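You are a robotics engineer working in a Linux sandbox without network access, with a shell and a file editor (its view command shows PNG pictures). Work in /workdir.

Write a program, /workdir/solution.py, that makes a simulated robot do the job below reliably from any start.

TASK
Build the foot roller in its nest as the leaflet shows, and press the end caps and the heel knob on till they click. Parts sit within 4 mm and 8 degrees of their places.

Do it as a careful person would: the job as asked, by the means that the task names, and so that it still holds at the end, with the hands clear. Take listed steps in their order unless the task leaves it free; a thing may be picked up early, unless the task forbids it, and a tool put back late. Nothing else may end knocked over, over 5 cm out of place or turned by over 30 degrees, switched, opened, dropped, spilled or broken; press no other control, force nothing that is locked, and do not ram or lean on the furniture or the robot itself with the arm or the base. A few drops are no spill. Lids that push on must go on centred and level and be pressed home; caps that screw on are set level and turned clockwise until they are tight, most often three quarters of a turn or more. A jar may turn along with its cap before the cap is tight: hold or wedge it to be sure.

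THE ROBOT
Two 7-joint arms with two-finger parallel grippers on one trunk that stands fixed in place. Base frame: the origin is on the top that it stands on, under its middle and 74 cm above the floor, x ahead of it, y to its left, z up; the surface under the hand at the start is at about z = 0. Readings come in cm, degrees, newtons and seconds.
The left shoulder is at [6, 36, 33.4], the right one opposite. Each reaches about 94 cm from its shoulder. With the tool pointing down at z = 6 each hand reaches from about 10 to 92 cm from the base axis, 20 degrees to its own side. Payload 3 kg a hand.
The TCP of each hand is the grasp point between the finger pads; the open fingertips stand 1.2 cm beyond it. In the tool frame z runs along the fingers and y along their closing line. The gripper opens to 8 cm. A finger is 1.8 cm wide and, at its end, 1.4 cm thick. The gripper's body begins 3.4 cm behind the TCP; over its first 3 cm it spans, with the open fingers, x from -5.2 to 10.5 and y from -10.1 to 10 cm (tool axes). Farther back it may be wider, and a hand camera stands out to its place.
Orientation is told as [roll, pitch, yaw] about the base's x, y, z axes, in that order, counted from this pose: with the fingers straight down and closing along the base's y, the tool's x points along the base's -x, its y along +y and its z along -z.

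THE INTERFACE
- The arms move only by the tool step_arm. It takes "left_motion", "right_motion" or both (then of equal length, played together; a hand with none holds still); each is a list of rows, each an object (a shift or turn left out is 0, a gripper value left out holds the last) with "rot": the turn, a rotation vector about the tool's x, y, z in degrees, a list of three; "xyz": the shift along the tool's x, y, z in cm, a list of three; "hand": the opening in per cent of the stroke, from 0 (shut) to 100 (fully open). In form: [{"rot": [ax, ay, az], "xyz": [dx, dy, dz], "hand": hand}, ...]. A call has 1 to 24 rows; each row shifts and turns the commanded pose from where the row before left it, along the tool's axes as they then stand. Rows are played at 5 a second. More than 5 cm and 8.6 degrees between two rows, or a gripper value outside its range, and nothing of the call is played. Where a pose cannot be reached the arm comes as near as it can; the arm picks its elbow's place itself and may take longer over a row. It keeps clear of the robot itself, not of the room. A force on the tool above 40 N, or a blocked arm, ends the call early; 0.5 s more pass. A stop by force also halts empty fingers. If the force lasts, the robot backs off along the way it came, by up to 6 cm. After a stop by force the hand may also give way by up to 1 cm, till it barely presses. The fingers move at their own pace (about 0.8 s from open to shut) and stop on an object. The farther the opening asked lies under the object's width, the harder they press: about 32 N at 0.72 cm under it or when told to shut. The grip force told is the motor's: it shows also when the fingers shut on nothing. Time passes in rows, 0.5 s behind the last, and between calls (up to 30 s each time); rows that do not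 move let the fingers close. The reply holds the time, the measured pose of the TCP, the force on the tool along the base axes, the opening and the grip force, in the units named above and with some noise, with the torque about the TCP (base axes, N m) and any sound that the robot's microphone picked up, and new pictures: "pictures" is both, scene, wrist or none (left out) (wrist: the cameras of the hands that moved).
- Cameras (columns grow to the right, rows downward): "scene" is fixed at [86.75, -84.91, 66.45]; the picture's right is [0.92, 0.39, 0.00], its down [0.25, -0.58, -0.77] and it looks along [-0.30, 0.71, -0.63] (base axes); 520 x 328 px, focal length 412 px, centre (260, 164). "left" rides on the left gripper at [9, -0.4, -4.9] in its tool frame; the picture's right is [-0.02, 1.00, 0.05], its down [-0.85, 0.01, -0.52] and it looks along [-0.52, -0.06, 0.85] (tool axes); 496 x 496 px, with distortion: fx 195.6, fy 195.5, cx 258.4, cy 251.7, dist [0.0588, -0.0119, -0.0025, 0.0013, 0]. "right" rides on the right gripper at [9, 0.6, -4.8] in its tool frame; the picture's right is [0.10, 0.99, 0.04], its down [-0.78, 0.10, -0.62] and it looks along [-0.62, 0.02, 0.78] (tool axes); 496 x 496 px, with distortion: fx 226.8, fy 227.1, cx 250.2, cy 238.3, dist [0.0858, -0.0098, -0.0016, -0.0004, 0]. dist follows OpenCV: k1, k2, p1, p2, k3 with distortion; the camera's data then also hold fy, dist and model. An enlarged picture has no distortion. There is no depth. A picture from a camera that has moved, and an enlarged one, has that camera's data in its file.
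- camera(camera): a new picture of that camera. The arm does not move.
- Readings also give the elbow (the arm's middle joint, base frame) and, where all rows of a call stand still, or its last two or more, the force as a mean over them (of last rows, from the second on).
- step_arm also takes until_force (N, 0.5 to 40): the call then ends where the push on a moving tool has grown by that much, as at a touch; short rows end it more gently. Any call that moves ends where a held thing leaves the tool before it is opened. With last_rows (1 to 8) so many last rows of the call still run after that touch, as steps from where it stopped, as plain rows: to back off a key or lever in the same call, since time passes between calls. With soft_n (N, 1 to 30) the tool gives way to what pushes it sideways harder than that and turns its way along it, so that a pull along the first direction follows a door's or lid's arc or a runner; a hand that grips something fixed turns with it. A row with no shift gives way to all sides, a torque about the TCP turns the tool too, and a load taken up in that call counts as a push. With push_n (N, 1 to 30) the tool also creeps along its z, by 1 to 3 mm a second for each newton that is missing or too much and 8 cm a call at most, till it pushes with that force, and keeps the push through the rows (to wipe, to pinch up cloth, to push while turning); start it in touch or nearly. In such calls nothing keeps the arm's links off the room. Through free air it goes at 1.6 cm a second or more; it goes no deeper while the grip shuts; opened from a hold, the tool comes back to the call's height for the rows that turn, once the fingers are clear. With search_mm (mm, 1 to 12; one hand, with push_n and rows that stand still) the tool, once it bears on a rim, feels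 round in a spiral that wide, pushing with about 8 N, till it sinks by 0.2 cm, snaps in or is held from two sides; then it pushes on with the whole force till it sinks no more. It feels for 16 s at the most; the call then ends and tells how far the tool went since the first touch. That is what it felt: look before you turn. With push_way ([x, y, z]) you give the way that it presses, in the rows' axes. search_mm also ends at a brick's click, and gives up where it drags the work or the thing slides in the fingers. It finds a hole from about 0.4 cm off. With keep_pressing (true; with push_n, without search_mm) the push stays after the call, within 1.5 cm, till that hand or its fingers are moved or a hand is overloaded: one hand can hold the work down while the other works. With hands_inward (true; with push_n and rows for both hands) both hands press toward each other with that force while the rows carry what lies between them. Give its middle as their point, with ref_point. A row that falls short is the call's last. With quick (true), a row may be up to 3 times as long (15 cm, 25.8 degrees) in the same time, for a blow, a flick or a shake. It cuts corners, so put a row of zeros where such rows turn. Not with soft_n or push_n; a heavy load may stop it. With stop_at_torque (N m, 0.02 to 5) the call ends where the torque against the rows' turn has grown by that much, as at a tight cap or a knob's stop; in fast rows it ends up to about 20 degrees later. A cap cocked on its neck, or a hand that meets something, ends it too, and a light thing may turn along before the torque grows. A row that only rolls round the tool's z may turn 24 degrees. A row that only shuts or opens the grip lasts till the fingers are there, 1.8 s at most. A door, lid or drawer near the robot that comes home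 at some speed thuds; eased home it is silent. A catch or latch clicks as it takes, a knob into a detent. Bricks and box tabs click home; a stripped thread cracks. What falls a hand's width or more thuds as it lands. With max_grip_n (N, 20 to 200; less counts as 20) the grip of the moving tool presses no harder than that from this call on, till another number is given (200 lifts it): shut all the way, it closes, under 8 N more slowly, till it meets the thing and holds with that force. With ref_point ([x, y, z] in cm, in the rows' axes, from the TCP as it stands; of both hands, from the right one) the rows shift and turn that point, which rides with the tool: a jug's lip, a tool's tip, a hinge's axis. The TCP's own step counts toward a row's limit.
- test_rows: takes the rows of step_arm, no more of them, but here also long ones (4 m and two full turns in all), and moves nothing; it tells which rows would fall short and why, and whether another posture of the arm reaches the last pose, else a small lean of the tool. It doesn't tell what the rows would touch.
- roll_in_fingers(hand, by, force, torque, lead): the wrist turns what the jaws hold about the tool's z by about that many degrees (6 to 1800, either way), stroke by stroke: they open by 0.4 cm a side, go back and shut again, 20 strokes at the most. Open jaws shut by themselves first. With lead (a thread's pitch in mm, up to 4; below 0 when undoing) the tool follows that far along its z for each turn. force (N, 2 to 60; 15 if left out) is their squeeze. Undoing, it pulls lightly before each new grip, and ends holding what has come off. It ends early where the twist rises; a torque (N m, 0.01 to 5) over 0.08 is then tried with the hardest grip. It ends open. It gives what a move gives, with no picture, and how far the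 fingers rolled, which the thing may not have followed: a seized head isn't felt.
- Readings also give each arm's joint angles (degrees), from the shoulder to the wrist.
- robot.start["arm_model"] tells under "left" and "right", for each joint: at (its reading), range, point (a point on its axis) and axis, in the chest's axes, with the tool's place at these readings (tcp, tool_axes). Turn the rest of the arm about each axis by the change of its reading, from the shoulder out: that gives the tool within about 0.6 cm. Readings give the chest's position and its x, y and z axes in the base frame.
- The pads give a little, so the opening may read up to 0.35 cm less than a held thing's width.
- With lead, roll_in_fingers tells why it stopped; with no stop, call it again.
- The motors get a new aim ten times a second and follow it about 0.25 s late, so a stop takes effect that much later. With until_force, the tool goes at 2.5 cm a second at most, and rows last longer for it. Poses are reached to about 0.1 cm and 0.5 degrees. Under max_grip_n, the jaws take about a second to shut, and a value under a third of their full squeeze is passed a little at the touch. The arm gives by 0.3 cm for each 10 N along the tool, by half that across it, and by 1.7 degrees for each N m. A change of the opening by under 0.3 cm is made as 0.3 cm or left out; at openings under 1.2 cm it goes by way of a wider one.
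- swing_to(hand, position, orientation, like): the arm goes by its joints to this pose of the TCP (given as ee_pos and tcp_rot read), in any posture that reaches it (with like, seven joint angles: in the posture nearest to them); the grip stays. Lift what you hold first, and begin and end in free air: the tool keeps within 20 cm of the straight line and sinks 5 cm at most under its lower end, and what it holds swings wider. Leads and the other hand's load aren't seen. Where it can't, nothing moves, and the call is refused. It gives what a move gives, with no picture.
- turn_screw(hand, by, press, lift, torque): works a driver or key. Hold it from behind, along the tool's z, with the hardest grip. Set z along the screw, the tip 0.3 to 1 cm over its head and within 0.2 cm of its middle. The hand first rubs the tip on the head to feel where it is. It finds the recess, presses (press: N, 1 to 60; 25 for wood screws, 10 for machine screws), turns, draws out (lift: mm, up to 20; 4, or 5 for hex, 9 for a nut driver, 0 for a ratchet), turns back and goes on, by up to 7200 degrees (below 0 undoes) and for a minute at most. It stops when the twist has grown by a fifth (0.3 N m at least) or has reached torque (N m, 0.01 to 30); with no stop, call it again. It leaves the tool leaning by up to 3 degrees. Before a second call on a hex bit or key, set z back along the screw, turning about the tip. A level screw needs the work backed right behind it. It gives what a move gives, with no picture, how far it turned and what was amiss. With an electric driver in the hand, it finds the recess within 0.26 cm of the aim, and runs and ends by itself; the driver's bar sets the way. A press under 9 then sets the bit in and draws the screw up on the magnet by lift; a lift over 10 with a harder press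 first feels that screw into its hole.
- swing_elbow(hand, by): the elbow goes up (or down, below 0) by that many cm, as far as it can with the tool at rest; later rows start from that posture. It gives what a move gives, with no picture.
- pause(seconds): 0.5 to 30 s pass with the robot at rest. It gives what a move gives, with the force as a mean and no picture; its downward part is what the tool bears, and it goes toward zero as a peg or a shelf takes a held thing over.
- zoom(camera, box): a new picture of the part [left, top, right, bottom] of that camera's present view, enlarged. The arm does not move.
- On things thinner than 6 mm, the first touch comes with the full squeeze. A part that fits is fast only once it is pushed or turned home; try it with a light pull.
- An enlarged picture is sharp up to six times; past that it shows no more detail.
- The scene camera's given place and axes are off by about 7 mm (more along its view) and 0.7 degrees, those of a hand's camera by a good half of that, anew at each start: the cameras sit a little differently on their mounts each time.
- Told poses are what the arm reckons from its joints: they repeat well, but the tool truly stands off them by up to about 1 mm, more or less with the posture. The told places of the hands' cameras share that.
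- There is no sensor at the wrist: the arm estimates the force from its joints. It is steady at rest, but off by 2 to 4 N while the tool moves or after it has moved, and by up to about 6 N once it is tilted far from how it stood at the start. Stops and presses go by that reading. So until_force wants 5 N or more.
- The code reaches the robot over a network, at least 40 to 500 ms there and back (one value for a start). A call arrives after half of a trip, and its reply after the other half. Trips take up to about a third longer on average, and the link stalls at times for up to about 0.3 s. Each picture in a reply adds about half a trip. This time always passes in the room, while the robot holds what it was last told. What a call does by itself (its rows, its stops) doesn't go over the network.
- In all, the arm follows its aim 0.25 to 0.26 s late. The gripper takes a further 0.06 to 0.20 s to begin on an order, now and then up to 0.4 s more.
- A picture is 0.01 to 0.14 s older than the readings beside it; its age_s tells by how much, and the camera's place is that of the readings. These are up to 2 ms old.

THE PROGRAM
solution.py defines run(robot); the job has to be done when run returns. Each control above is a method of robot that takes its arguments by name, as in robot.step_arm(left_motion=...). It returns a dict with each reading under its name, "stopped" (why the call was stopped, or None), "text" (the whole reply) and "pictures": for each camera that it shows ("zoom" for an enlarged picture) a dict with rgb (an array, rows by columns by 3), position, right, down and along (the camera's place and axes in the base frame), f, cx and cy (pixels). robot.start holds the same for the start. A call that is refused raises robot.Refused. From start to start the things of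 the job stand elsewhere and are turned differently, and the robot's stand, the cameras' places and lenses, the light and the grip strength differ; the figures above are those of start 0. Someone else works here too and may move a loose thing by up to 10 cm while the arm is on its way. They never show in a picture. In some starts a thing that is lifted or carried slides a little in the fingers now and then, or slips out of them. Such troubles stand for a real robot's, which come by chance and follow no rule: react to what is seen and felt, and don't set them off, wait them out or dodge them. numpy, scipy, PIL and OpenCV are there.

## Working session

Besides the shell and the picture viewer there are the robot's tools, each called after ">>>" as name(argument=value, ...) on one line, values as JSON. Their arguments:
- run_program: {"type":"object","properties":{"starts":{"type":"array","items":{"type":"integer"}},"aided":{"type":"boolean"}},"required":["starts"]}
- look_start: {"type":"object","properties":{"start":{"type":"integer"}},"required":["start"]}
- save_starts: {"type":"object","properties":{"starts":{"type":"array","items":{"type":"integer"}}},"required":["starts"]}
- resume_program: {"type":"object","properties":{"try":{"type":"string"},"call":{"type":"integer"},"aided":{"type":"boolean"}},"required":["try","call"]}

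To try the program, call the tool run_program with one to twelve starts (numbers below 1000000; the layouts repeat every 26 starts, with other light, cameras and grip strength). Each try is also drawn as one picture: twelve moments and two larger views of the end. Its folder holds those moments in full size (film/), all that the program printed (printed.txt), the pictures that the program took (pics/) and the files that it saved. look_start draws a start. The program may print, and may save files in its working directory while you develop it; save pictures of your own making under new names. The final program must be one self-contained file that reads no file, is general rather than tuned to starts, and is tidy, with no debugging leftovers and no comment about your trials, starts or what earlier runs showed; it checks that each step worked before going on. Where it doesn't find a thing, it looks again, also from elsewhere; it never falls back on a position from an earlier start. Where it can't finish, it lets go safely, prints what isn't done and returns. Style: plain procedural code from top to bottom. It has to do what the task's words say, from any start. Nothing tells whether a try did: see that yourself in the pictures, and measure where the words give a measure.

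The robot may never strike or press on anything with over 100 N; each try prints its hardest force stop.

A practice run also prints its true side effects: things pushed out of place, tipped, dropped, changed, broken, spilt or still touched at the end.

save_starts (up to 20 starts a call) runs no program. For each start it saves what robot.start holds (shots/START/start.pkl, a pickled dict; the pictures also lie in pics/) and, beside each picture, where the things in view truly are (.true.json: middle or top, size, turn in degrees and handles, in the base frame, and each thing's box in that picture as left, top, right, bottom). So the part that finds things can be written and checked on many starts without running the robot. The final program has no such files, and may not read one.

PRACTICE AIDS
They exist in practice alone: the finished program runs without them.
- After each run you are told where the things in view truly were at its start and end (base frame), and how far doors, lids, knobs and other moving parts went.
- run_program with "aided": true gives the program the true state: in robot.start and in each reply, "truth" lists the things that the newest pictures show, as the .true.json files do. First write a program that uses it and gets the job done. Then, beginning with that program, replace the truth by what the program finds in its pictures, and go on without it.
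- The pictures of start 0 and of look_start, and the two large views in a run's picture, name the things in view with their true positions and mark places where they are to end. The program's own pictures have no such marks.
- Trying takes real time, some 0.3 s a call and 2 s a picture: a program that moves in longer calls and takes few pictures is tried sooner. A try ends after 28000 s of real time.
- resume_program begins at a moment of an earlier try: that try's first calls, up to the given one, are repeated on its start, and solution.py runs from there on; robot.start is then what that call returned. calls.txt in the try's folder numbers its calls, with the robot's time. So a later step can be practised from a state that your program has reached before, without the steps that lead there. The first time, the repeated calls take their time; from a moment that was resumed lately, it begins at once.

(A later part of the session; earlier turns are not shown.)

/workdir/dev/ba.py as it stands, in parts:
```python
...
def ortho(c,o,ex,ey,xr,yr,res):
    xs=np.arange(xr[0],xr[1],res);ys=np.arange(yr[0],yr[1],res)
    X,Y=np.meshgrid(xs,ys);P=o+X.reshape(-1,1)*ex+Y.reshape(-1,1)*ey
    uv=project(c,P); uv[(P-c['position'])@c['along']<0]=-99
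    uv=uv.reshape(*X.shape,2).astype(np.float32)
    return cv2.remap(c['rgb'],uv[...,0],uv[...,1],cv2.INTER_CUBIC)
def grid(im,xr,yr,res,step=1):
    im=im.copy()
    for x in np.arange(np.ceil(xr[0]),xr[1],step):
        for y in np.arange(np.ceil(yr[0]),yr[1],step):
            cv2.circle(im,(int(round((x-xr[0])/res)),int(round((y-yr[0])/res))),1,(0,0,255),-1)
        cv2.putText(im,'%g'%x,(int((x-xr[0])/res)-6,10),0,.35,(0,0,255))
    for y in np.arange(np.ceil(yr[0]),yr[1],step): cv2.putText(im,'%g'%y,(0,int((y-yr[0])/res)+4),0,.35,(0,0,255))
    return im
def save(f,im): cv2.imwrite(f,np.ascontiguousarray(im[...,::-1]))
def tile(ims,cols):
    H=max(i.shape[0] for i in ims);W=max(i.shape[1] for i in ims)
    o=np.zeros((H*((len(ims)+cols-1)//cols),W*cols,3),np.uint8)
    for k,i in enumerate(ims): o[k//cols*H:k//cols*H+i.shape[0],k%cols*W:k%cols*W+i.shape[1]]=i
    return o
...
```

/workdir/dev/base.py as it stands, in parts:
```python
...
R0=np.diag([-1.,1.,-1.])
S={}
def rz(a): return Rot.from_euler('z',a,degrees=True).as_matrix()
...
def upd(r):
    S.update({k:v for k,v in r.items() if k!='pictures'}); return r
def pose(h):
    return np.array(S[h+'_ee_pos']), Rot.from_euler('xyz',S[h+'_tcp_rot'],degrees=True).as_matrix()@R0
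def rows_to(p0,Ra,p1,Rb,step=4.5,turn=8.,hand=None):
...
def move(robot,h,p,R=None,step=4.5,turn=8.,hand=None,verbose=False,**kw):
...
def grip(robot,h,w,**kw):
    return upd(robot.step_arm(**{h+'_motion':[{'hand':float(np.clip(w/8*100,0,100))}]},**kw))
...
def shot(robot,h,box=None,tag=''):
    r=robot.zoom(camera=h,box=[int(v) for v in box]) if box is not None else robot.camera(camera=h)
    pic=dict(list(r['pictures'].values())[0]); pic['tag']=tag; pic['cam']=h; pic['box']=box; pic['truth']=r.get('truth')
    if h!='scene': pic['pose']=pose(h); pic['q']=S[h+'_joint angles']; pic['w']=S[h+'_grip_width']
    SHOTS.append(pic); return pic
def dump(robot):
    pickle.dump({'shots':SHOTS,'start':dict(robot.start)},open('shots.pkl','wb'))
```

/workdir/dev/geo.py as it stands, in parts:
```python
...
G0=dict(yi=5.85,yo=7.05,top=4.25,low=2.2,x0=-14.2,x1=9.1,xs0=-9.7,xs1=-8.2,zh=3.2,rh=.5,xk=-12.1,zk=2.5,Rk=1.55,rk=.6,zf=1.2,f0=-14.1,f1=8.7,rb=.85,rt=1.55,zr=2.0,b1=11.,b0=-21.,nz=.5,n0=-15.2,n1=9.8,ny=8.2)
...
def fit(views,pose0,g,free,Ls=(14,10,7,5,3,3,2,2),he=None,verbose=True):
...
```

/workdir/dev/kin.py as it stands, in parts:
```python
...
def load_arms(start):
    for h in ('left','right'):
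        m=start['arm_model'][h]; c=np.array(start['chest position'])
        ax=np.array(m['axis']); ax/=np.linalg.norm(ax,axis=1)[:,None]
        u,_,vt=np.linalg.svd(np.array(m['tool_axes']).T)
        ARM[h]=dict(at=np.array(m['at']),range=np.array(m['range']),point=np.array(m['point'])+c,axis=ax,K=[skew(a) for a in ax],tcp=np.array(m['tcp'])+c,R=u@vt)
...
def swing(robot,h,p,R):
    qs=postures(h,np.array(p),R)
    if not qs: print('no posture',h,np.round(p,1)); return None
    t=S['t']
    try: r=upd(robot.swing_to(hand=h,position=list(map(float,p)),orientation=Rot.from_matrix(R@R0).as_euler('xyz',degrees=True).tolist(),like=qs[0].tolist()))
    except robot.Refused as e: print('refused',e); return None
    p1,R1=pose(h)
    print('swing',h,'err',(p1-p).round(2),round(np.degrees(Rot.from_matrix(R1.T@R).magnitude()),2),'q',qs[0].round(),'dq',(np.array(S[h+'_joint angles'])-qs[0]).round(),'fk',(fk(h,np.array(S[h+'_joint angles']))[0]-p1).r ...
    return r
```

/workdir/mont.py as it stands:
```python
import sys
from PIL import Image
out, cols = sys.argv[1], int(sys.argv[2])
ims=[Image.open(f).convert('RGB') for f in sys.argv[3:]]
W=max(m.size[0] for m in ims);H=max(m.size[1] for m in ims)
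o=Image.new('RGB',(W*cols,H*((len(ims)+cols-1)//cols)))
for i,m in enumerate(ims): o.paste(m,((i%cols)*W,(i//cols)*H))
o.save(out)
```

View /workdir/v/a.png

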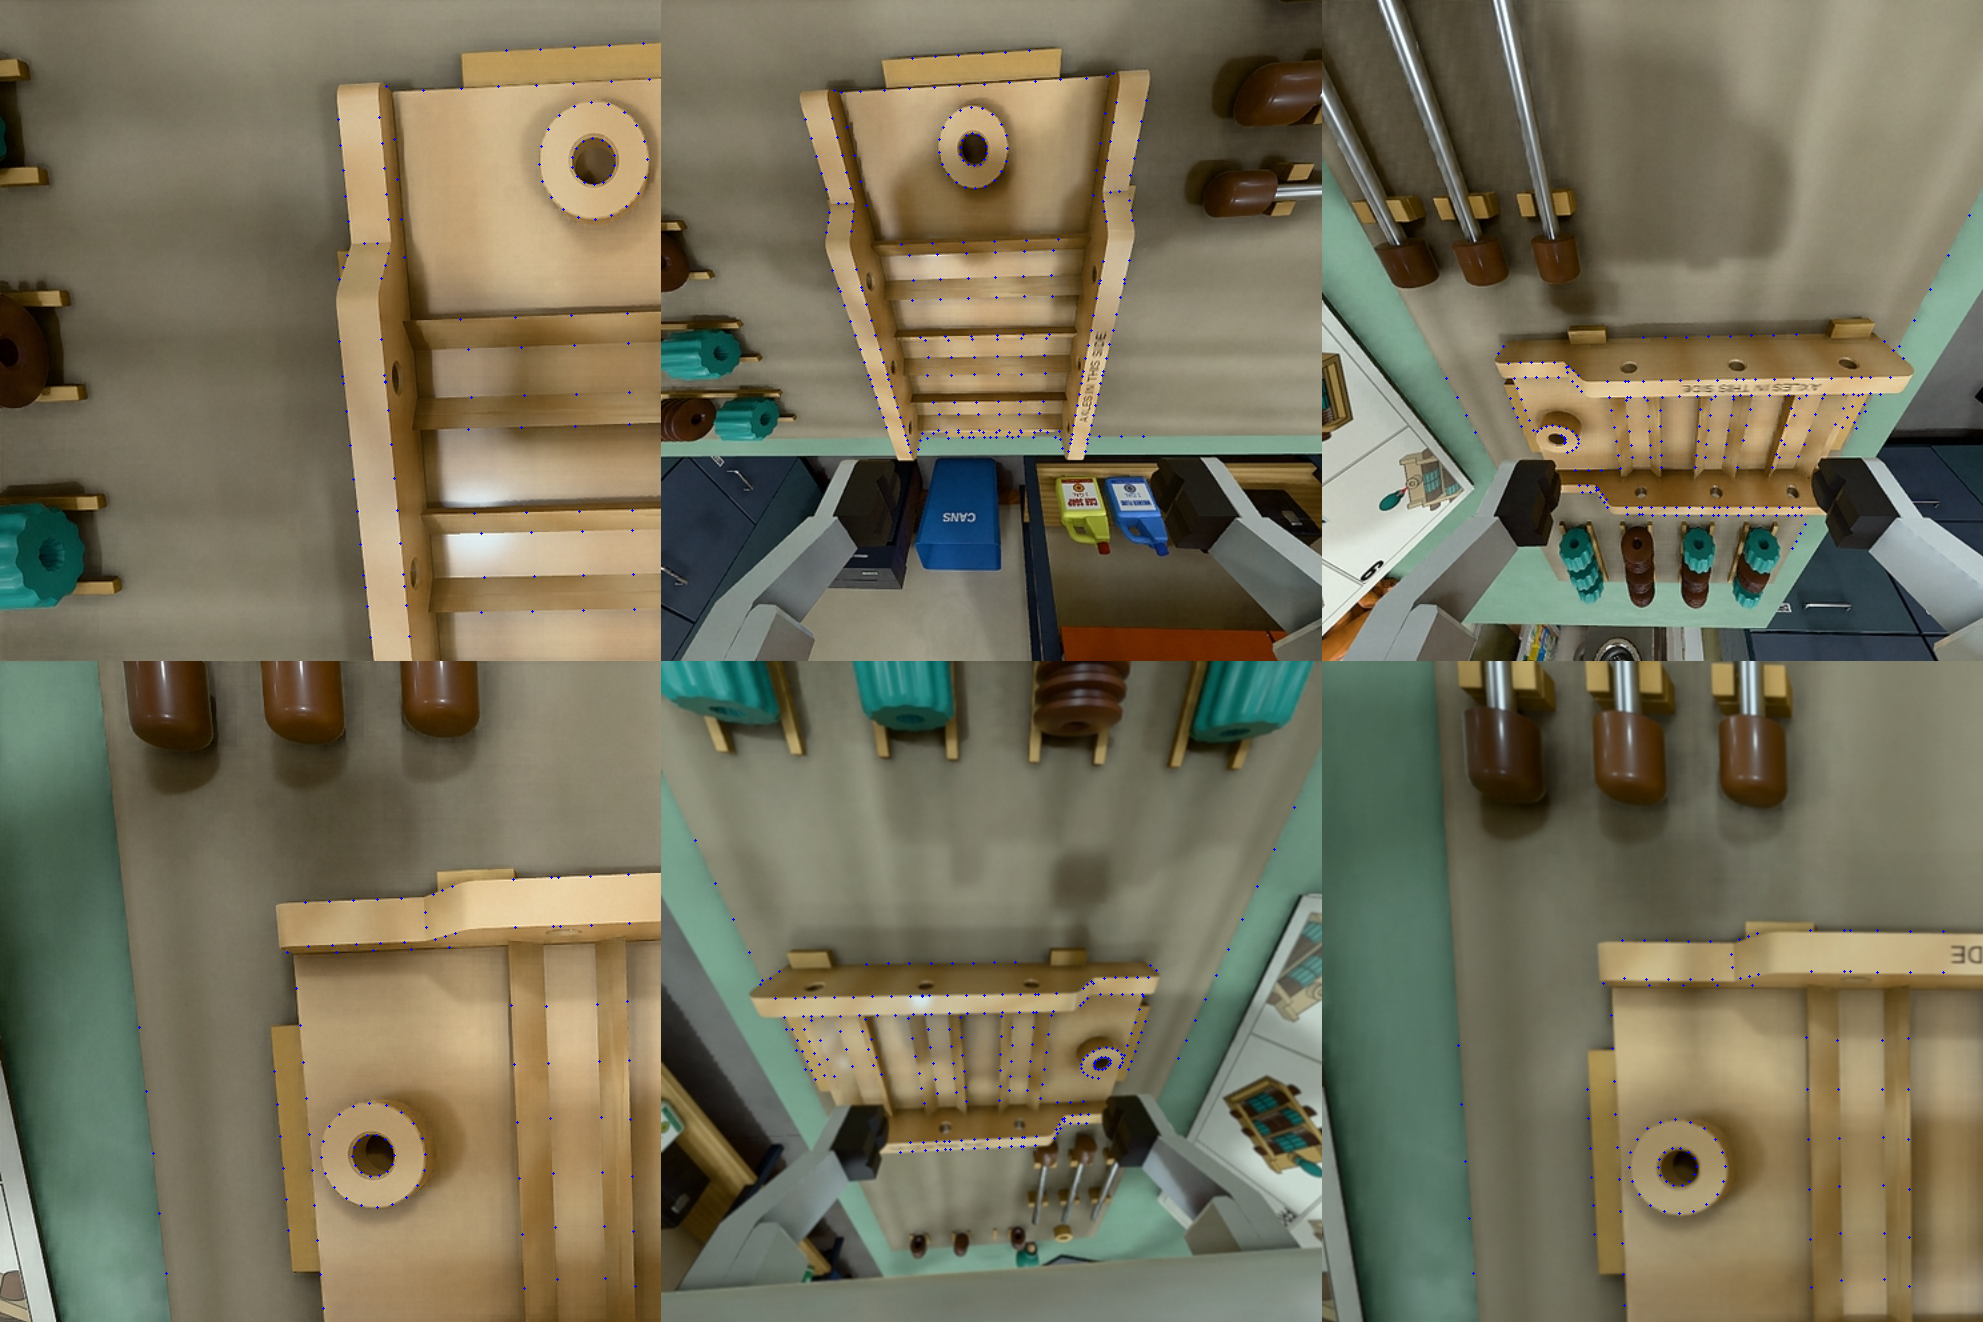

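```bash
cd /workdir && cat > t.py <<'E'
import sys; sys.path.insert(0,'dev')
from geo import *
D=pickle.load(open('runs/007_start4/shots.pkl','rb'));sh=D['shots']
x,g=pickle.load(open('dev/geo4.pkl','rb')); g['zh']=3.05; g['rh']=.48
V=[c for c in sh if c['tag']=='']
x,U,M,cam=fit(V,x[:5],g,list(G0),Ls=(3,2,2,1.5,1.5),he=x[5:17],verbose=False)
print(x[:17].round(3).tolist()); print({k:round(float(v),3) for k,v in U[-1].items()})
pickle.dump((x,U[-1]),open('dev/geo4.pkl','wb'))
B=rz(x[3]);o=x[:3];s=x[4]
for t in D['start']['truth']: print(t['name'][:12],(B.T@(t['centre']-o)/s).round(2),end='; ')
C=[cam(c,x) for c in sh]; pickle.dump((C,o,B,s),open('dev/cal4.pkl','wb'))
ims=[]
for i in (37,38,43,44):
    p,R=C[i]['pose']; yr={37:(-6.5,-2.5),38:(2.5,6.5),43:(-2,2),44:(-2,2)}[i]
    ims.append(grid(ortho(C[i],p+R[:,0]*.87,R[:,1],-R[:,2],yr,(-2,2),.01),yr,(-2,2),.01,.5))
def O(i,z,xr,yr,res=.02): return grid(ortho(C[i],o+[0,0,z*s],s*B[:,0],s*B[:,1],xr,yr,res),xr,yr,res)
a=tile(ims,4)
b=np.hstack([O(35,1.1,(-17,-1),(33,47)),O(30,1.3,(-13,-5),(18,32)),O(31,1.3,(-13,-5),(10,24))])
save('v/a.png',np.vstack([a,b]))
E
python3 t.py
```

```text
[56.081, -7.58, 0.373, 31.913, 1.027, -0.561, 0.007, 0.762, -0.373, 0.054, 0.007, 0.13, -0.119, -0.29, -0.291, 0.283, 0.263]
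{'yi': 5.958, 'yo': 7.131, 'top': 4.068, 'low': 2.314, 'x0': -14.269, 'x1': 9.084, 'xs0': -9.88, 'xs1': -8.33, 'zh': 3.028, 'rh': 0.403, 'xk': -11.817, 'zk': 2.325, 'Rk': 1.525, 'rk': 0.605, 'zf': 1.017, 'f0': -14.21, 'f1': 9.068, 'rb': 0.756, 'rt': 1.653, 'zr': 1.923, 'b1': 11.115, 'b0': -19.814, 'nz': 0.679, 'n0': -15.256, 'n1': 10.126, 'ny': 8.2}
ribbed brown [ -7.19 -19.87   1.78]; fluted teal  [-13.97 -19.89   1.78]; fluted teal  [ -0.54 -19.88   1.78]; ribbed brown [ -7.32 -31.5    1.78]; roller axle [-9.29 20.8   1.29]; fluted teal  [  6.47 -31.48   1.78]; ribbed brown [ -0.6  -25.7    1.78]; ribbed brown [  6.18 -25.68   1.78]; fluted teal  [  6.24 -19.86   1.78]; roller axle [-13.18  20.81   1.29]; ribbed brown [ -7.26 -26.25   1.78]; fluted teal  [-14.05 -30.52   1.78]; fluted teal  [-14.12 -25.66   1.78]; ribbed brown [ -0.32 -31.5    1.78]; roller axle [-17.08  20.82   1.29]; axle end cap [ 6.29 35.31  1.1 ]; 
```

View /workdir/v/a.png

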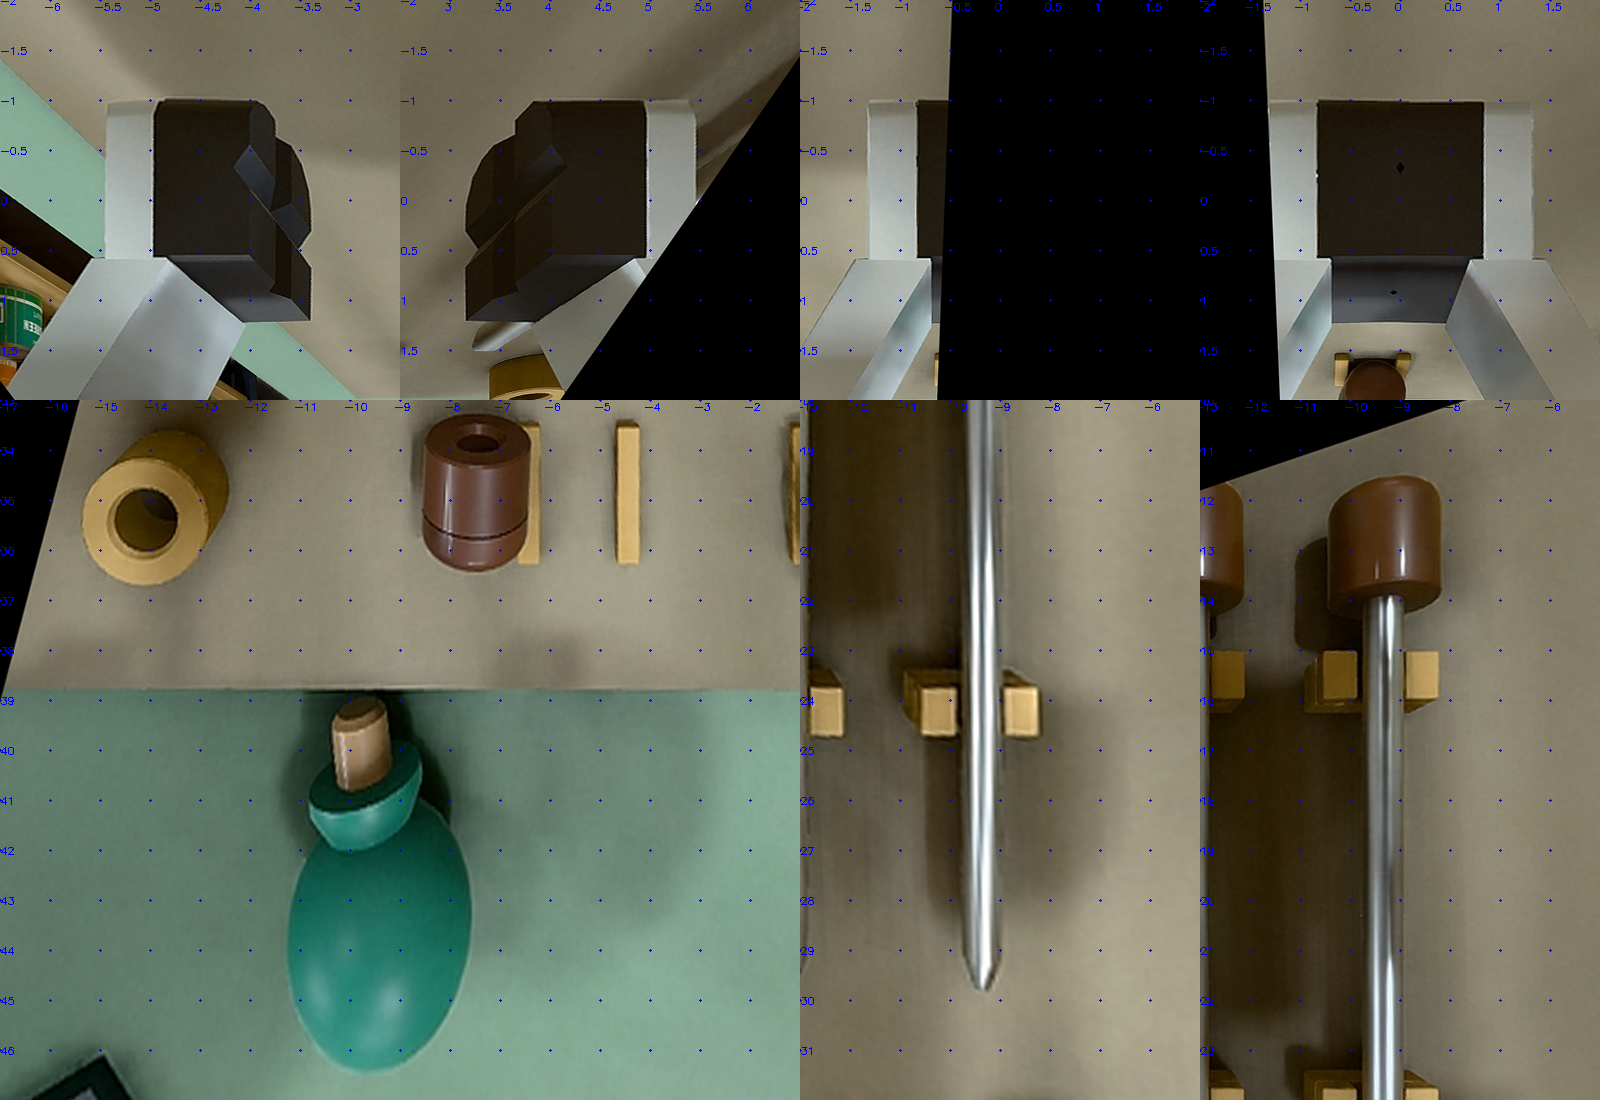

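```bash
cd /workdir
cat >> dev/base.py <<'E'
import builtins
def print(*a):
    if __name__=='base': return builtins.print(*a)
    with open('log.txt','a') as f: builtins.print(*a,file=f)
E
cat > dev/f4.py <<'E'
o=np.array([56.081,-7.58,0.373]);B=rz(31.913);s=1.027
def W(*p): return o+s*B@np.array(p,float)
def L(p): return (B.T@(np.array(p)-o)/s).round(2)
Z=np.array([0,0,1.])
def rep(h,r,tag=''):
    extra=[l for l in r['text'].split('\n') if not l.startswith(('left_','right_','t:','chest'))]
    print(tag,'t',S['t'],L(pose(h)[0]),'F',(B.T@S[h+'_wrist_force']).round(1),'w',S[h+'_grip_width'],S[h+'_finger_force'],r['stopped'],extra)
def truth(robot): return robot.camera(camera='scene')['truth']
def near(robot):
    print([(t['name'][:9],L(t['centre']).tolist(),t['yaw'],t['tilt']) for t in truth(robot) if abs(L(t['centre'])[1])<12])
E
cat > dev/e4.py <<'E'
def run(robot):
    upd(robot.start); load_arms(robot.start)
    swing(robot,'left',[40,40,30],R0)
    h='right'; T=[t for t in robot.start['truth'] if t['name'].endswith(' roller')]
    for y,col in ((4.47,'brown'),(1.54,'teal'),(-4.47,'brown'),(-1.47,'teal')):
        t=min([t for t in T if col in t['name']],key=lambda t:-L(t['centre'])[1]);T.remove(t)
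        p=np.array(t['centre']);dy=(t['yaw']-32+90)%180-90;R=B@rz(90+dy)@R0
        move(robot,h,p+10*Z,R,hand=60); 
        rep(h,move(robot,h,p+.2*Z,R,step=2),'down'); rep(h,grip(robot,h,0),'grip'); 
        move(robot,h,p+6*Z,R); R=B@rz(90)@R0
        rep(h,move(robot,h,W(6,y,7.5),R),'above'); shot(robot,h,[0,0,496,496]);shot(robot,h,[150,260,350,460])
        rep(h,upd(robot.step_arm(right_motion=[{}])),'still')
        rep(h,move(robot,h,W(6,y,3.25),R,step=1,until_force=8),'place')
        rep(h,grip(robot,h,4.2),'open'); move(robot,h,W(6,y,10),R,step=2); near(robot)
    shot(robot,h,[0,0,496,496])
    move(robot,h,W(0,-20,18),R)
    h='left'
    t=max([t for t in robot.start['truth'] if t['name']=='roller axle'],key=lambda t:L(t['centre'])[0])
    p=np.array(t['centre'])-B[:,1]*(18.3/2-1.0);R=B@rz(90)@R0
    swing(robot,h,p+14*Z,R); move(robot,h,p+4*Z,R,hand=35);rep(h,move(robot,h,p+.25*Z,R,step=1,until_force=8),'down');rep(h,grip(robot,h,0),'grip')
    move(robot,h,p+10*Z,R); R=B@rz(-90)@R0
    move(robot,h,W(3,22,12))
    swing(robot,h,W(6,26,12),R); shot(robot,h,[0,0,496,496]);shot(robot,'right',[0,0,496,496]);shot(robot,'right',[170,330,330,490])
    move(robot,h,W(6,24.6,3.28),R,step=2);rep(h,move(robot,h,W(6,24.6,3.28),R,step=2),'pre');near(robot)
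    print([(L(t['centre']),t['yaw'],t['tilt']) for t in truth(robot) if t['name']=='roller axle'])
    shot(robot,h,[150,296,350,496])
    for y in (23,21,18,15,12,10,9,8.6,8.2,7.9):
        r=move(robot,h,W(6,y,3.28),R,step=.5,until_force=12);rep(h,r,'in')
        if r['stopped']: break
    near(robot)
    rep(h,grip(robot,h,3.2),'open');move(robot,h,pose(h)[0]+8*Z);near(robot);shot(robot,h,[0,0,496,496])
    move(robot,'right',W(6,-12,7));shot(robot,'right',[150,200,350,400])
    dump(robot)
E
cat dev/base.py dev/kin.py dev/f4.py dev/e4.py > solution.py
```

```text
(no output)
```

>>> run_program(starts=[4], aided=true)

```text
start 4: the program ran to its end; ended at 98 s after 76 calls; force stops 0; side effects: none; picture: runs/008_start4/film.png
truly, at the start (base frame, cm): ribbed brown roller middle [60.6, -28.8, 2.2], turned -148.0 degrees; fluted teal roller middle [54.7, -32.5, 2.2], turned -148.0 degrees; fluted teal roller middle [66.4, -25.2, 2.2], turned 35.0 degrees; ribbed brown roller middle [66.8, -39.0, 2.2], turned 32.0 degrees; roller axle middle [36.7, 5.5, 1.7], turned -148.0 degrees; fluted teal roller middle [78.8, -31.5, 2.2], turned -148.0 degrees; ribbed brown roller middle [69.5, -30.3, 2.2], turned 32.0 degrees; ribbed brown roller middle [75.4, -26.6, 2.2], turned 32.0 degrees; fluted teal roller middle [72.3, -21.5, 2.2], turned 32.0 degrees; roller axle middle [33.3, 3.4, 1.7], turned -148.0 degrees; ribbed brown roller middle [64.0, -34.4, 2.2], turned 28.0 degrees; fluted teal roller middle [60.4, -41.8, 2.2], turned 28.0 degrees; fluted teal roller middle [57.7, -37.6, 2.2], turned 32.0 degrees; ribbed brown roller middle [72.9, -35.2, 2.2], turned -148.0 degrees; roller axle middle [29.9, 1.3, 1.7], turned -148.0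 degrees; axle end cap middle [42.4, 26.6, 1.5], turned 32.0 degrees
truly, at the end (base frame, cm): ribbed brown roller middle [62.2, -5.8, 3.2], turned 32.0 degrees; fluted teal roller middle [54.7, -32.5, 2.2], turned -148.0 degrees; fluted teal roller middle [62.2, -5.8, 6.7], turned 32.0 degrees; ribbed brown roller middle [66.8, -39.0, 2.2], turned 32.0 degrees; roller axle middle [54.7, 6.3, 2.6], turned 62.0 degrees; fluted teal roller middle [78.8, -31.5, 2.2], turned -148.0 degrees; ribbed brown roller middle [69.5, -30.3, 2.2], turned 32.0 degrees; ribbed brown roller middle [63.8, -8.3, 3.2], turned 32.0 degrees; fluted teal roller middle [60.2, -3.2, 3.4], turned -7.0 degrees; roller axle middle [33.3, 3.4, 1.7], turned -148.0 degrees; ribbed brown roller middle [64.0, -34.4, 2.2], turned 28.0 degrees; fluted teal roller middle [57.7, -37.6, 2.1], turned 32.0 degrees; ribbed brown roller middle [72.9, -35.2, 2.2], turned -148.0 degrees; roller axle middle [29.9, 1.3, 1.7], turned -148.0 degrees; axle end cap middle [42.4, 26.6, 1.5], turned 32.0 degrees; axle end cap middle [37.3, 23.5, 1.5], turned -155.0 degrees
```

```bash
cd /workdir && d=$(ls -d runs/* | tail -1); cut -c1-330 $d/log.txt; python3 mont.py v/a.png 4 $(ls $d/pics/*zoom.png | sed -n '1,2p;4p;7,20p'); tail -2 $d/calls.txt
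```

```text
swing left err [ 0.1  -0.08  0.01] 0.1 q [ -7. -35.  -0. 157.   0.  58.  -7.] dq [ 0.  0. -0. -0. -0. -0.  0.] fk [ 0.01 -0.03  0.01] dt 2.4 None
down t 8.1 [ -7.16 -19.89   2.04] F [ 0.9 -0.9 -0.3] w 4.8 0.0 None ["right joints allow a turn about the tool's z of: [270.0, -130.0]"]
grip t 9.4 [ -7.21 -19.9    2.02] F [ 2.  -1.1  0.2] w 3.43 36.8 None ["right joints allow a turn about the tool's z of: [270.0, -130.0]"]
above t 12.6 [6.03 4.42 7.47] F [ 0.9 -1.9  0.6] w 3.43 36.7 None ["right joints allow a turn about the tool's z of: [240.0, -150.0]"]
still t 14.1 [5.98 4.46 7.48] F [ 1.2 -2.   1.4] w 3.43 37.5 None ["right joints allow a turn about the tool's z of: [240.0, -150.0]"]
STOPPED stopped in row 3 (right hand): the force on the tool changed by as much as was asked; the commanded pose now lies on the row's line, as far along as the tool got
move right [58.88 -0.43  3.71] err [ 0.04 -0.02  2.88] 0.14 F [2.1, 1.2, -0.1] q [24.6, 37.9, 9.6, 106.4, -9.7, 36.6, -81.9] t 15.9
place t 15.9 [6.02 4.43 6.05] F [ 2.4 -0.1 -0.1] w 3.43 36.4 stopped in row 3 (right hand): the force on the tool changed by as much as was asked; the commanded pose now lies on the row's line, as far along as the tool got ["right joints allow a turn about the tool's z of: [240.0, -150.0]", "stopped in row 3 (right hand): the fo
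open t 17.5 [6.01 4.42 6.04] F [ 2.4 -0.2 -0.6] w 4.21 0.0 None ["right joints allow a turn about the tool's z of: [240.0, -150.0]"]
[('ribbed br', [6.0, -0.89, 2.75], 32.0, 90)]
down t 22.7 [  6.28 -19.89   1.95] F [ 1.  -2.2 -0.2] w 4.84 0.0 None ["right joints allow a turn about the tool's z of: [260.0, -120.0]"]
grip t 24.0 [  6.28 -19.85   1.97] F [ 0.6 -2.3 -0.2] w 3.47 37.1 None ["right joints allow a turn about the tool's z of: [260.0, -120.0]"]
above t 26.8 [5.88 1.57 7.6 ] F [ 1.5 -0.1  0.5] w 3.47 36.6 None ["right joints allow a turn about the tool's z of: [240.0, -150.0]"]
still t 28.4 [5.88 1.51 7.58] F [ 2.2 -0.5 -0.2] w 3.47 36.9 None ["right joints allow a turn about the tool's z of: [240.0, -150.0]"]
STOPPED stopped in row 3 (right hand): the force on the tool changed by as much as was asked; the commanded pose now lies on the row's line, as far along as the tool got
move right [60.48 -2.98  3.71] err [-0.04  0.03  3.28] 0.42 F [1.0, -0.1, 1.2] q [21.3, 37.3, 10.2, 107.1, -9.9, 36.2, -84.4] t 29.9
place t 29.9 [5.99 1.58 6.44] F [ 0.8 -0.6  1.2] w 3.47 36.9 stopped in row 3 (right hand): the force on the tool changed by as much as was asked; the commanded pose now lies on the row's line, as far along as the tool got ["right joints allow a turn about the tool's z of: [240.0, -150.0]", "stopped in row 3 (right hand): the fo
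open t 31.0 [5.93 1.51 6.43] F [ 1.  -1.6 -0.7] w 4.17 0.0 None ["right joints allow a turn about the tool's z of: [240.0, -150.0]"]
[('ribbed br', [6.09, -0.95, 2.75], 32.0, 90), ('fluted te', [5.6, 3.25, 3.04], -20.0, 21)]
down t 36.4 [  6.29 -25.6    2.05] F [ 0.8 -2.1 -1.3] w 4.76 0.1 None ["right joints allow a turn about the tool's z of: [260.0, -120.0]"]
grip t 38.1 [  6.29 -25.6    2.  ] F [ 1.4 -2.1 -1.3] w 3.43 37.0 None ["right joints allow a turn about the tool's z of: [260.0, -120.0]"]
above t 41.1 [ 6.05 -4.41  7.58] F [ 1.5 -0.7 -0.3] w 3.43 37.2 None ["right joints allow a turn about the tool's z of: [250.0, -140.0]"]
still t 42.6 [ 6.06 -4.42  7.57] F [ 0.9 -0.6  0.2] w 3.43 37.2 None ["right joints allow a turn about the tool's z of: [250.0, -140.0]"]
place t 45.1 [ 6.   -4.45  3.16] F [-0.5 -1.4  0.5] w 3.43 36.5 None ["right joints allow a turn about the tool's z of: [240.0, -140.0]"]
open t 46.3 [ 6.   -4.46  3.17] F [-0.5 -1.6  0.8] w 4.13 0.0 None ["right joints allow a turn about the tool's z of: [240.0, -140.0]"]
[('ribbed br', [6.03, -1.03, 2.75], 32.0, 90), ('ribbed br', [6.01, -4.57, 2.75], 32.0, 90), ('fluted te', [5.6, 3.25, 3.04], -20.0, 21)]
down t 51.3 [ -0.52 -19.84   2.02] F [-0.8  0.2  0. ] w 4.76 0.0 None ["right joints allow a turn about the tool's z of: [270.0, -130.0]"]
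grip t 52.9 [ -0.51 -19.9    2.01] F [0.2 0.3 0.1] w 3.43 36.5 None ["right joints allow a turn about the tool's z of: [270.0, -130.0]"]
above t 55.7 [ 6.07 -1.39  7.57] F [ 2.1 -1.9 -1. ] w 3.43 36.8 None ["right joints allow a turn about the tool's z of: [240.0, -150.0]"]
still t 57.2 [ 6.07 -1.39  7.58] F [ 2.  -0.9 -1.3] w 3.43 36.8 None ["right joints allow a turn about the tool's z of: [240.0, -150.0]"]
STOPPED stopped in row 3 (right hand): the force on the tool changed by as much as was asked; the commanded pose now lies on the row's line, as far along as the tool got
move right [62.11 -5.6   3.71] err [ 0.09 -0.04  3.28] 0.35 F [2.7, -0.3, -0.6] q [19.2, 37.4, 9.5, 106.6, -10.0, 36.5, -86.8] t 58.8
place t 58.8 [ 6.06 -1.55  6.44] F [ 2.1 -1.7 -0.6] w 3.43 36.7 stopped in row 3 (right hand): the force on the tool changed by as much as was asked; the commanded pose now lies on the row's line, as far along as the tool got ["right joints allow a turn about the tool's z of: [240.0, -150.0]", "stopped in row 3 (right hand): the
open t 59.9 [ 6.07 -1.52  6.43] F [ 1.1 -3.3  0.8] w 4.25 0.0 None ["right joints allow a turn about the tool's z of: [240.0, -150.0]"]
[('ribbed br', [6.03, -1.03, 2.75], 32.0, 90), ('fluted te', [5.86, -1.49, 6.16], 32.0, 90), ('ribbed br', [6.01, -4.57, 2.75], 32.0, 90), ('fluted te', [5.6, 3.25, 3.04], -20.0, 21)]
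swing left err [-0.03 -0.04  0.04] 0.24 q [  47.   10.    0.  135.    0.   35. -191.] dq [-3. -0.  3. -0. -1.  0.  1.] fk [ 0.04 -0.02  0.05] dt 6.0 None
down t 72.8 [-9.28 12.94  1.52] F [ 0.1  1.  -0.1] w 2.85 0.0 None ["left joints allow a turn about the tool's z of: [60.0, -350.0]"]
grip t 73.9 [-9.31 12.93  1.53] F [-0.8  0.8  0.1] w 2.07 36.5 None ["left joints allow a turn about the tool's z of: [60.0, -350.0]"]
swing left err [0.01 0.04 0.04] 0.29 q [ 23.   6.   0. 148.   0.  27. -35.] dq [ 2. -0. -2. -0.  1.  0. -1.] fk [-0.03  0.   -0.04] dt 5.7 None
pre t 86.9 [ 6.01 24.57  3.24] F [ 0.6  1.6 -1.4] w 2.07 36.7 None ["left joints allow a turn about the tool's z of: [220.0, -200.0]"]
[('ribbed br', [6.03, -1.03, 2.75], 32.0, 90), ('fluted te', [5.86, -1.49, 6.16], 32.0, 90), ('ribbed br', [6.01, -4.57, 2.75], 32.0, 90), ('fluted te', [5.6, 3.25, 3.04], -20.0, 21)]
[(array([ 6.08, 16.72,  2.95]), 34.0, 90), (array([-13.18,  20.8 ,   1.29]), -148.0, 90), (array([-17.07,  20.82,   1.29]), -148.0, 90)]
in t 89.3 [ 5.95 23.06  3.23] F [1.9 1.3 0.9] w 2.07 37.8 None ["left joints allow a turn about the tool's z of: [220.0, -200.0]"]
in t 91.0 [ 6.02 21.02  3.26] F [ 0.4  2.2 -0.9] w 2.07 36.9 None ["left joints allow a turn about the tool's z of: [220.0, -190.0]"]
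STOPPED stopped in row 5 (left hand): the force on the tool changed by as much as was asked; the commanded pose now lies on the row's line, as far along as the tool got
move left [51.54 11.37  3.74] err [-1.02  1.75 -0.03] 0.15 F [-1.3, 3.5, -0.9] q [28.0, 25.9, -0.7, 135.6, 0.5, 18.4, -31.3] t 92.7
in t 92.7 [ 6.06 19.97  3.25] F [ 0.7  3.7 -0.9] w 2.07 37.3 stopped in row 5 (left hand): the force on the tool changed by as much as was asked; the commanded pose now lies on the row's line, as far along as the tool got ["left joints allow a turn about the tool's z of: [220.0, -190.0]", "stopped in row 5 (left hand): the force
[('ribbed br', [5.97, -1.68, 2.75], 32.0, 90), ('fluted te', [5.97, -1.68, 6.16], 32.0, 90), ('ribbed br', [6.01, -4.57, 2.75], 32.0, 90), ('fluted te', [5.66, 1.5, 2.95], -7.0, 21)]
open t 94.1 [ 6.05 19.96  3.25] F [0.4 2.  0. ] w 3.24 0.1 None ["left joints allow a turn about the tool's z of: [220.0, -190.0]"]
[('ribbed br', [5.97, -1.68, 2.75], 32.0, 90), ('fluted te', [5.97, -1.68, 6.16], 32.0, 90), ('ribbed br', [6.01, -4.57, 2.75], 32.0, 90), ('fluted te', [5.66, 1.5, 2.95], -7.0, 21)]
75 97.5 s step_arm
76 97.7 s zoom
```

View /workdir/v/a.png

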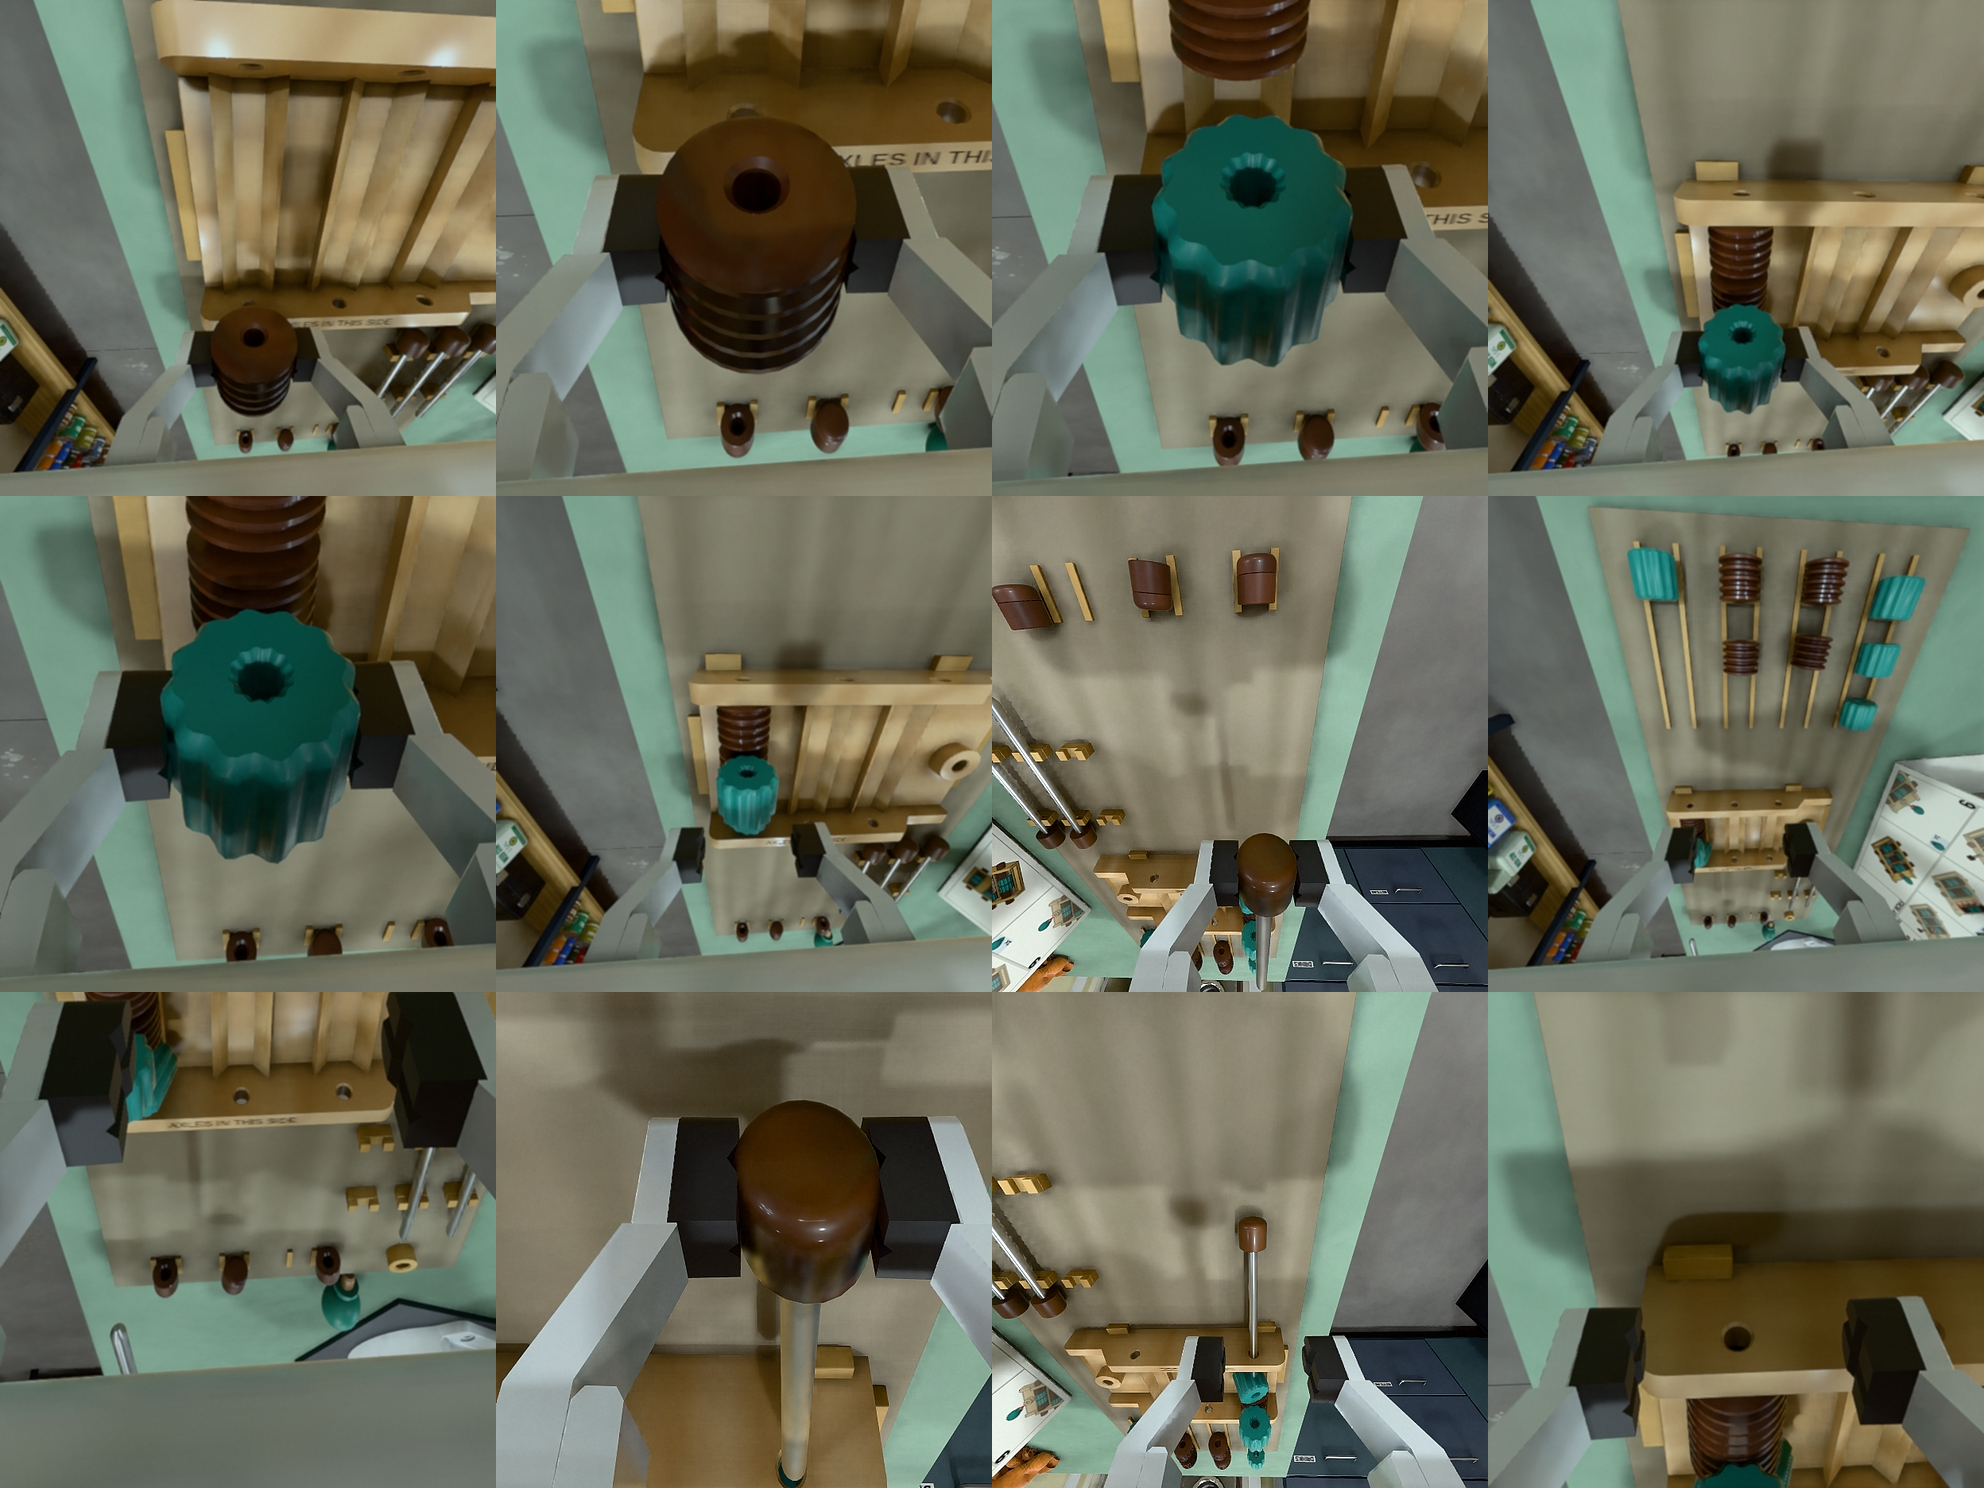

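```bash
cd /workdir
cat >> dev/base.py <<'E'
CMD={}
def move(robot,h,p,R=None,step=4.5,turn=8.,hand=None,**kw):
    p0,Ra=CMD.get(h) or pose(h)
    if R is None: R=Ra
    rows=rows_to(p0,Ra,np.array(p,float),R,step,turn,hand)
    CMD[h]=(np.array(p,float),R)
    for i in range(0,len(rows),24):
        r=upd(robot.step_arm(**{h+'_motion':rows[i:i+24]},**kw))
        if r['stopped'] or 'soft_n' in kw or 'push_n' in kw: CMD[h]=(pose(h)[0],R); break
    return r
E
sed -i 's/^    p1,R1=pose(h)$/    p1,R1=pose(h); CMD[h]=(np.array(p,float),R)/' dev/kin.py
sed -i "s/r\['stopped'\],extra)/extra)/; s/('left_','right_','t:','chest')/('left_','right_','t:','chest','left joints','right joints')/" dev/f4.py
cat > dev/e4.py <<'E'
def run(robot):
    upd(robot.start); load_arms(robot.start)
    swing(robot,'left',[40,40,30],R0)
    h='right'; T=[t for t in robot.start['truth'] if t['name'].endswith(' roller')]
    for y,ye,col in ((4.1,4.55,'brown'),(1.2,1.66,'teal'),(-1.7,-1.24,'teal'),(-4.36,-4.36,'brown')):
        t=min([t for t in T if col in t['name']],key=lambda t:-L(t['centre'])[1]);T.remove(t)
        p=np.array(t['centre']);dy=(t['yaw']-32+90)%180-90;R=B@rz(90+dy)@R0
        move(robot,h,p+8*Z,R,hand=60); 
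        move(robot,h,p+.2*Z,R,step=2); grip(robot,h,0)
        move(robot,h,p+6*Z,R); R=B@rz(90)@R0
        rep(h,move(robot,h,W(6,y,7.),R),'above')
        rep(h,move(robot,h,W(6,y,3.0),R,step=.5,until_force=8),'place')
        rep(h,move(robot,h,W(6,ye,3.0),R,step=.1),'slide')
        grip(robot,h,4.2); move(robot,h,W(6,y,10),R,step=2); near(robot)
    shot(robot,h,[100,100,400,400])
    move(robot,h,W(0,-20,18),R)
    h='left'
    t=max([t for t in robot.start['truth'] if t['name']=='roller axle'],key=lambda t:L(t['centre'])[0])
    p=np.array(t['centre'])-B[:,1]*(18.3/2-1.0);R=B@rz(90)@R0
    swing(robot,h,p+14*Z,R); move(robot,h,p+4*Z,R,hand=35);move(robot,h,p+.25*Z,R,step=1,until_force=8);grip(robot,h,0)
    move(robot,h,p+10*Z,R); R=B@rz(-90)@R0
    move(robot,h,W(3,22,12))
    swing(robot,h,W(6,26,12),R)
    rep(h,move(robot,h,W(6,24.6,3.28),R,step=2),'pre')
    for y in (23,21,18,15,12,10,9,8.6,8.2,8.0):
        r=move(robot,h,W(6,y,3.28),R,step=.3,until_force=15);rep(h,r,'in')
        if r['stopped']: break
    near(robot)
    rep(h,grip(robot,h,3.2),'open');move(robot,h,pose(h)[0]+8*Z);near(robot);shot(robot,h,[100,150,400,450])
    move(robot,'right',W(6,-12,7));shot(robot,'right',[150,200,350,400])
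    move(robot,'right',W(6,-5,9));shot(robot,'right',[150,100,350,300])
    move(robot,'right',W(0,-30,18))
    t=[t for t in robot.start['truth'] if 'cap' in t['name']][0];p=np.array(t['centre'])
    move(robot,h,p+10*Z);move(robot,h,p+.35*Z,step=1);rep(h,grip(robot,h,0),'cap');move(robot,h,p+9*Z);shot(robot,h,[150,260,350,460])
    move(robot,h,W(-3,-13,10));rep(h,move(robot,h,W(-3,-13,1.42),step=1),'capdown');grip(robot,h,3.2);move(robot,h,W(-3,-13,10));shot(robot,h,[150,100,350,300])
    move(robot,h,W(6,12,10),hand=0)
    print([(L(t['centre']),t['yaw'],t['tilt']) for t in truth(robot) if 'cap' in t['name']])
    dump(robot)
E
cat dev/base.py dev/kin.py dev/f4.py dev/e4.py > solution.py
```

```text
(no output)
```

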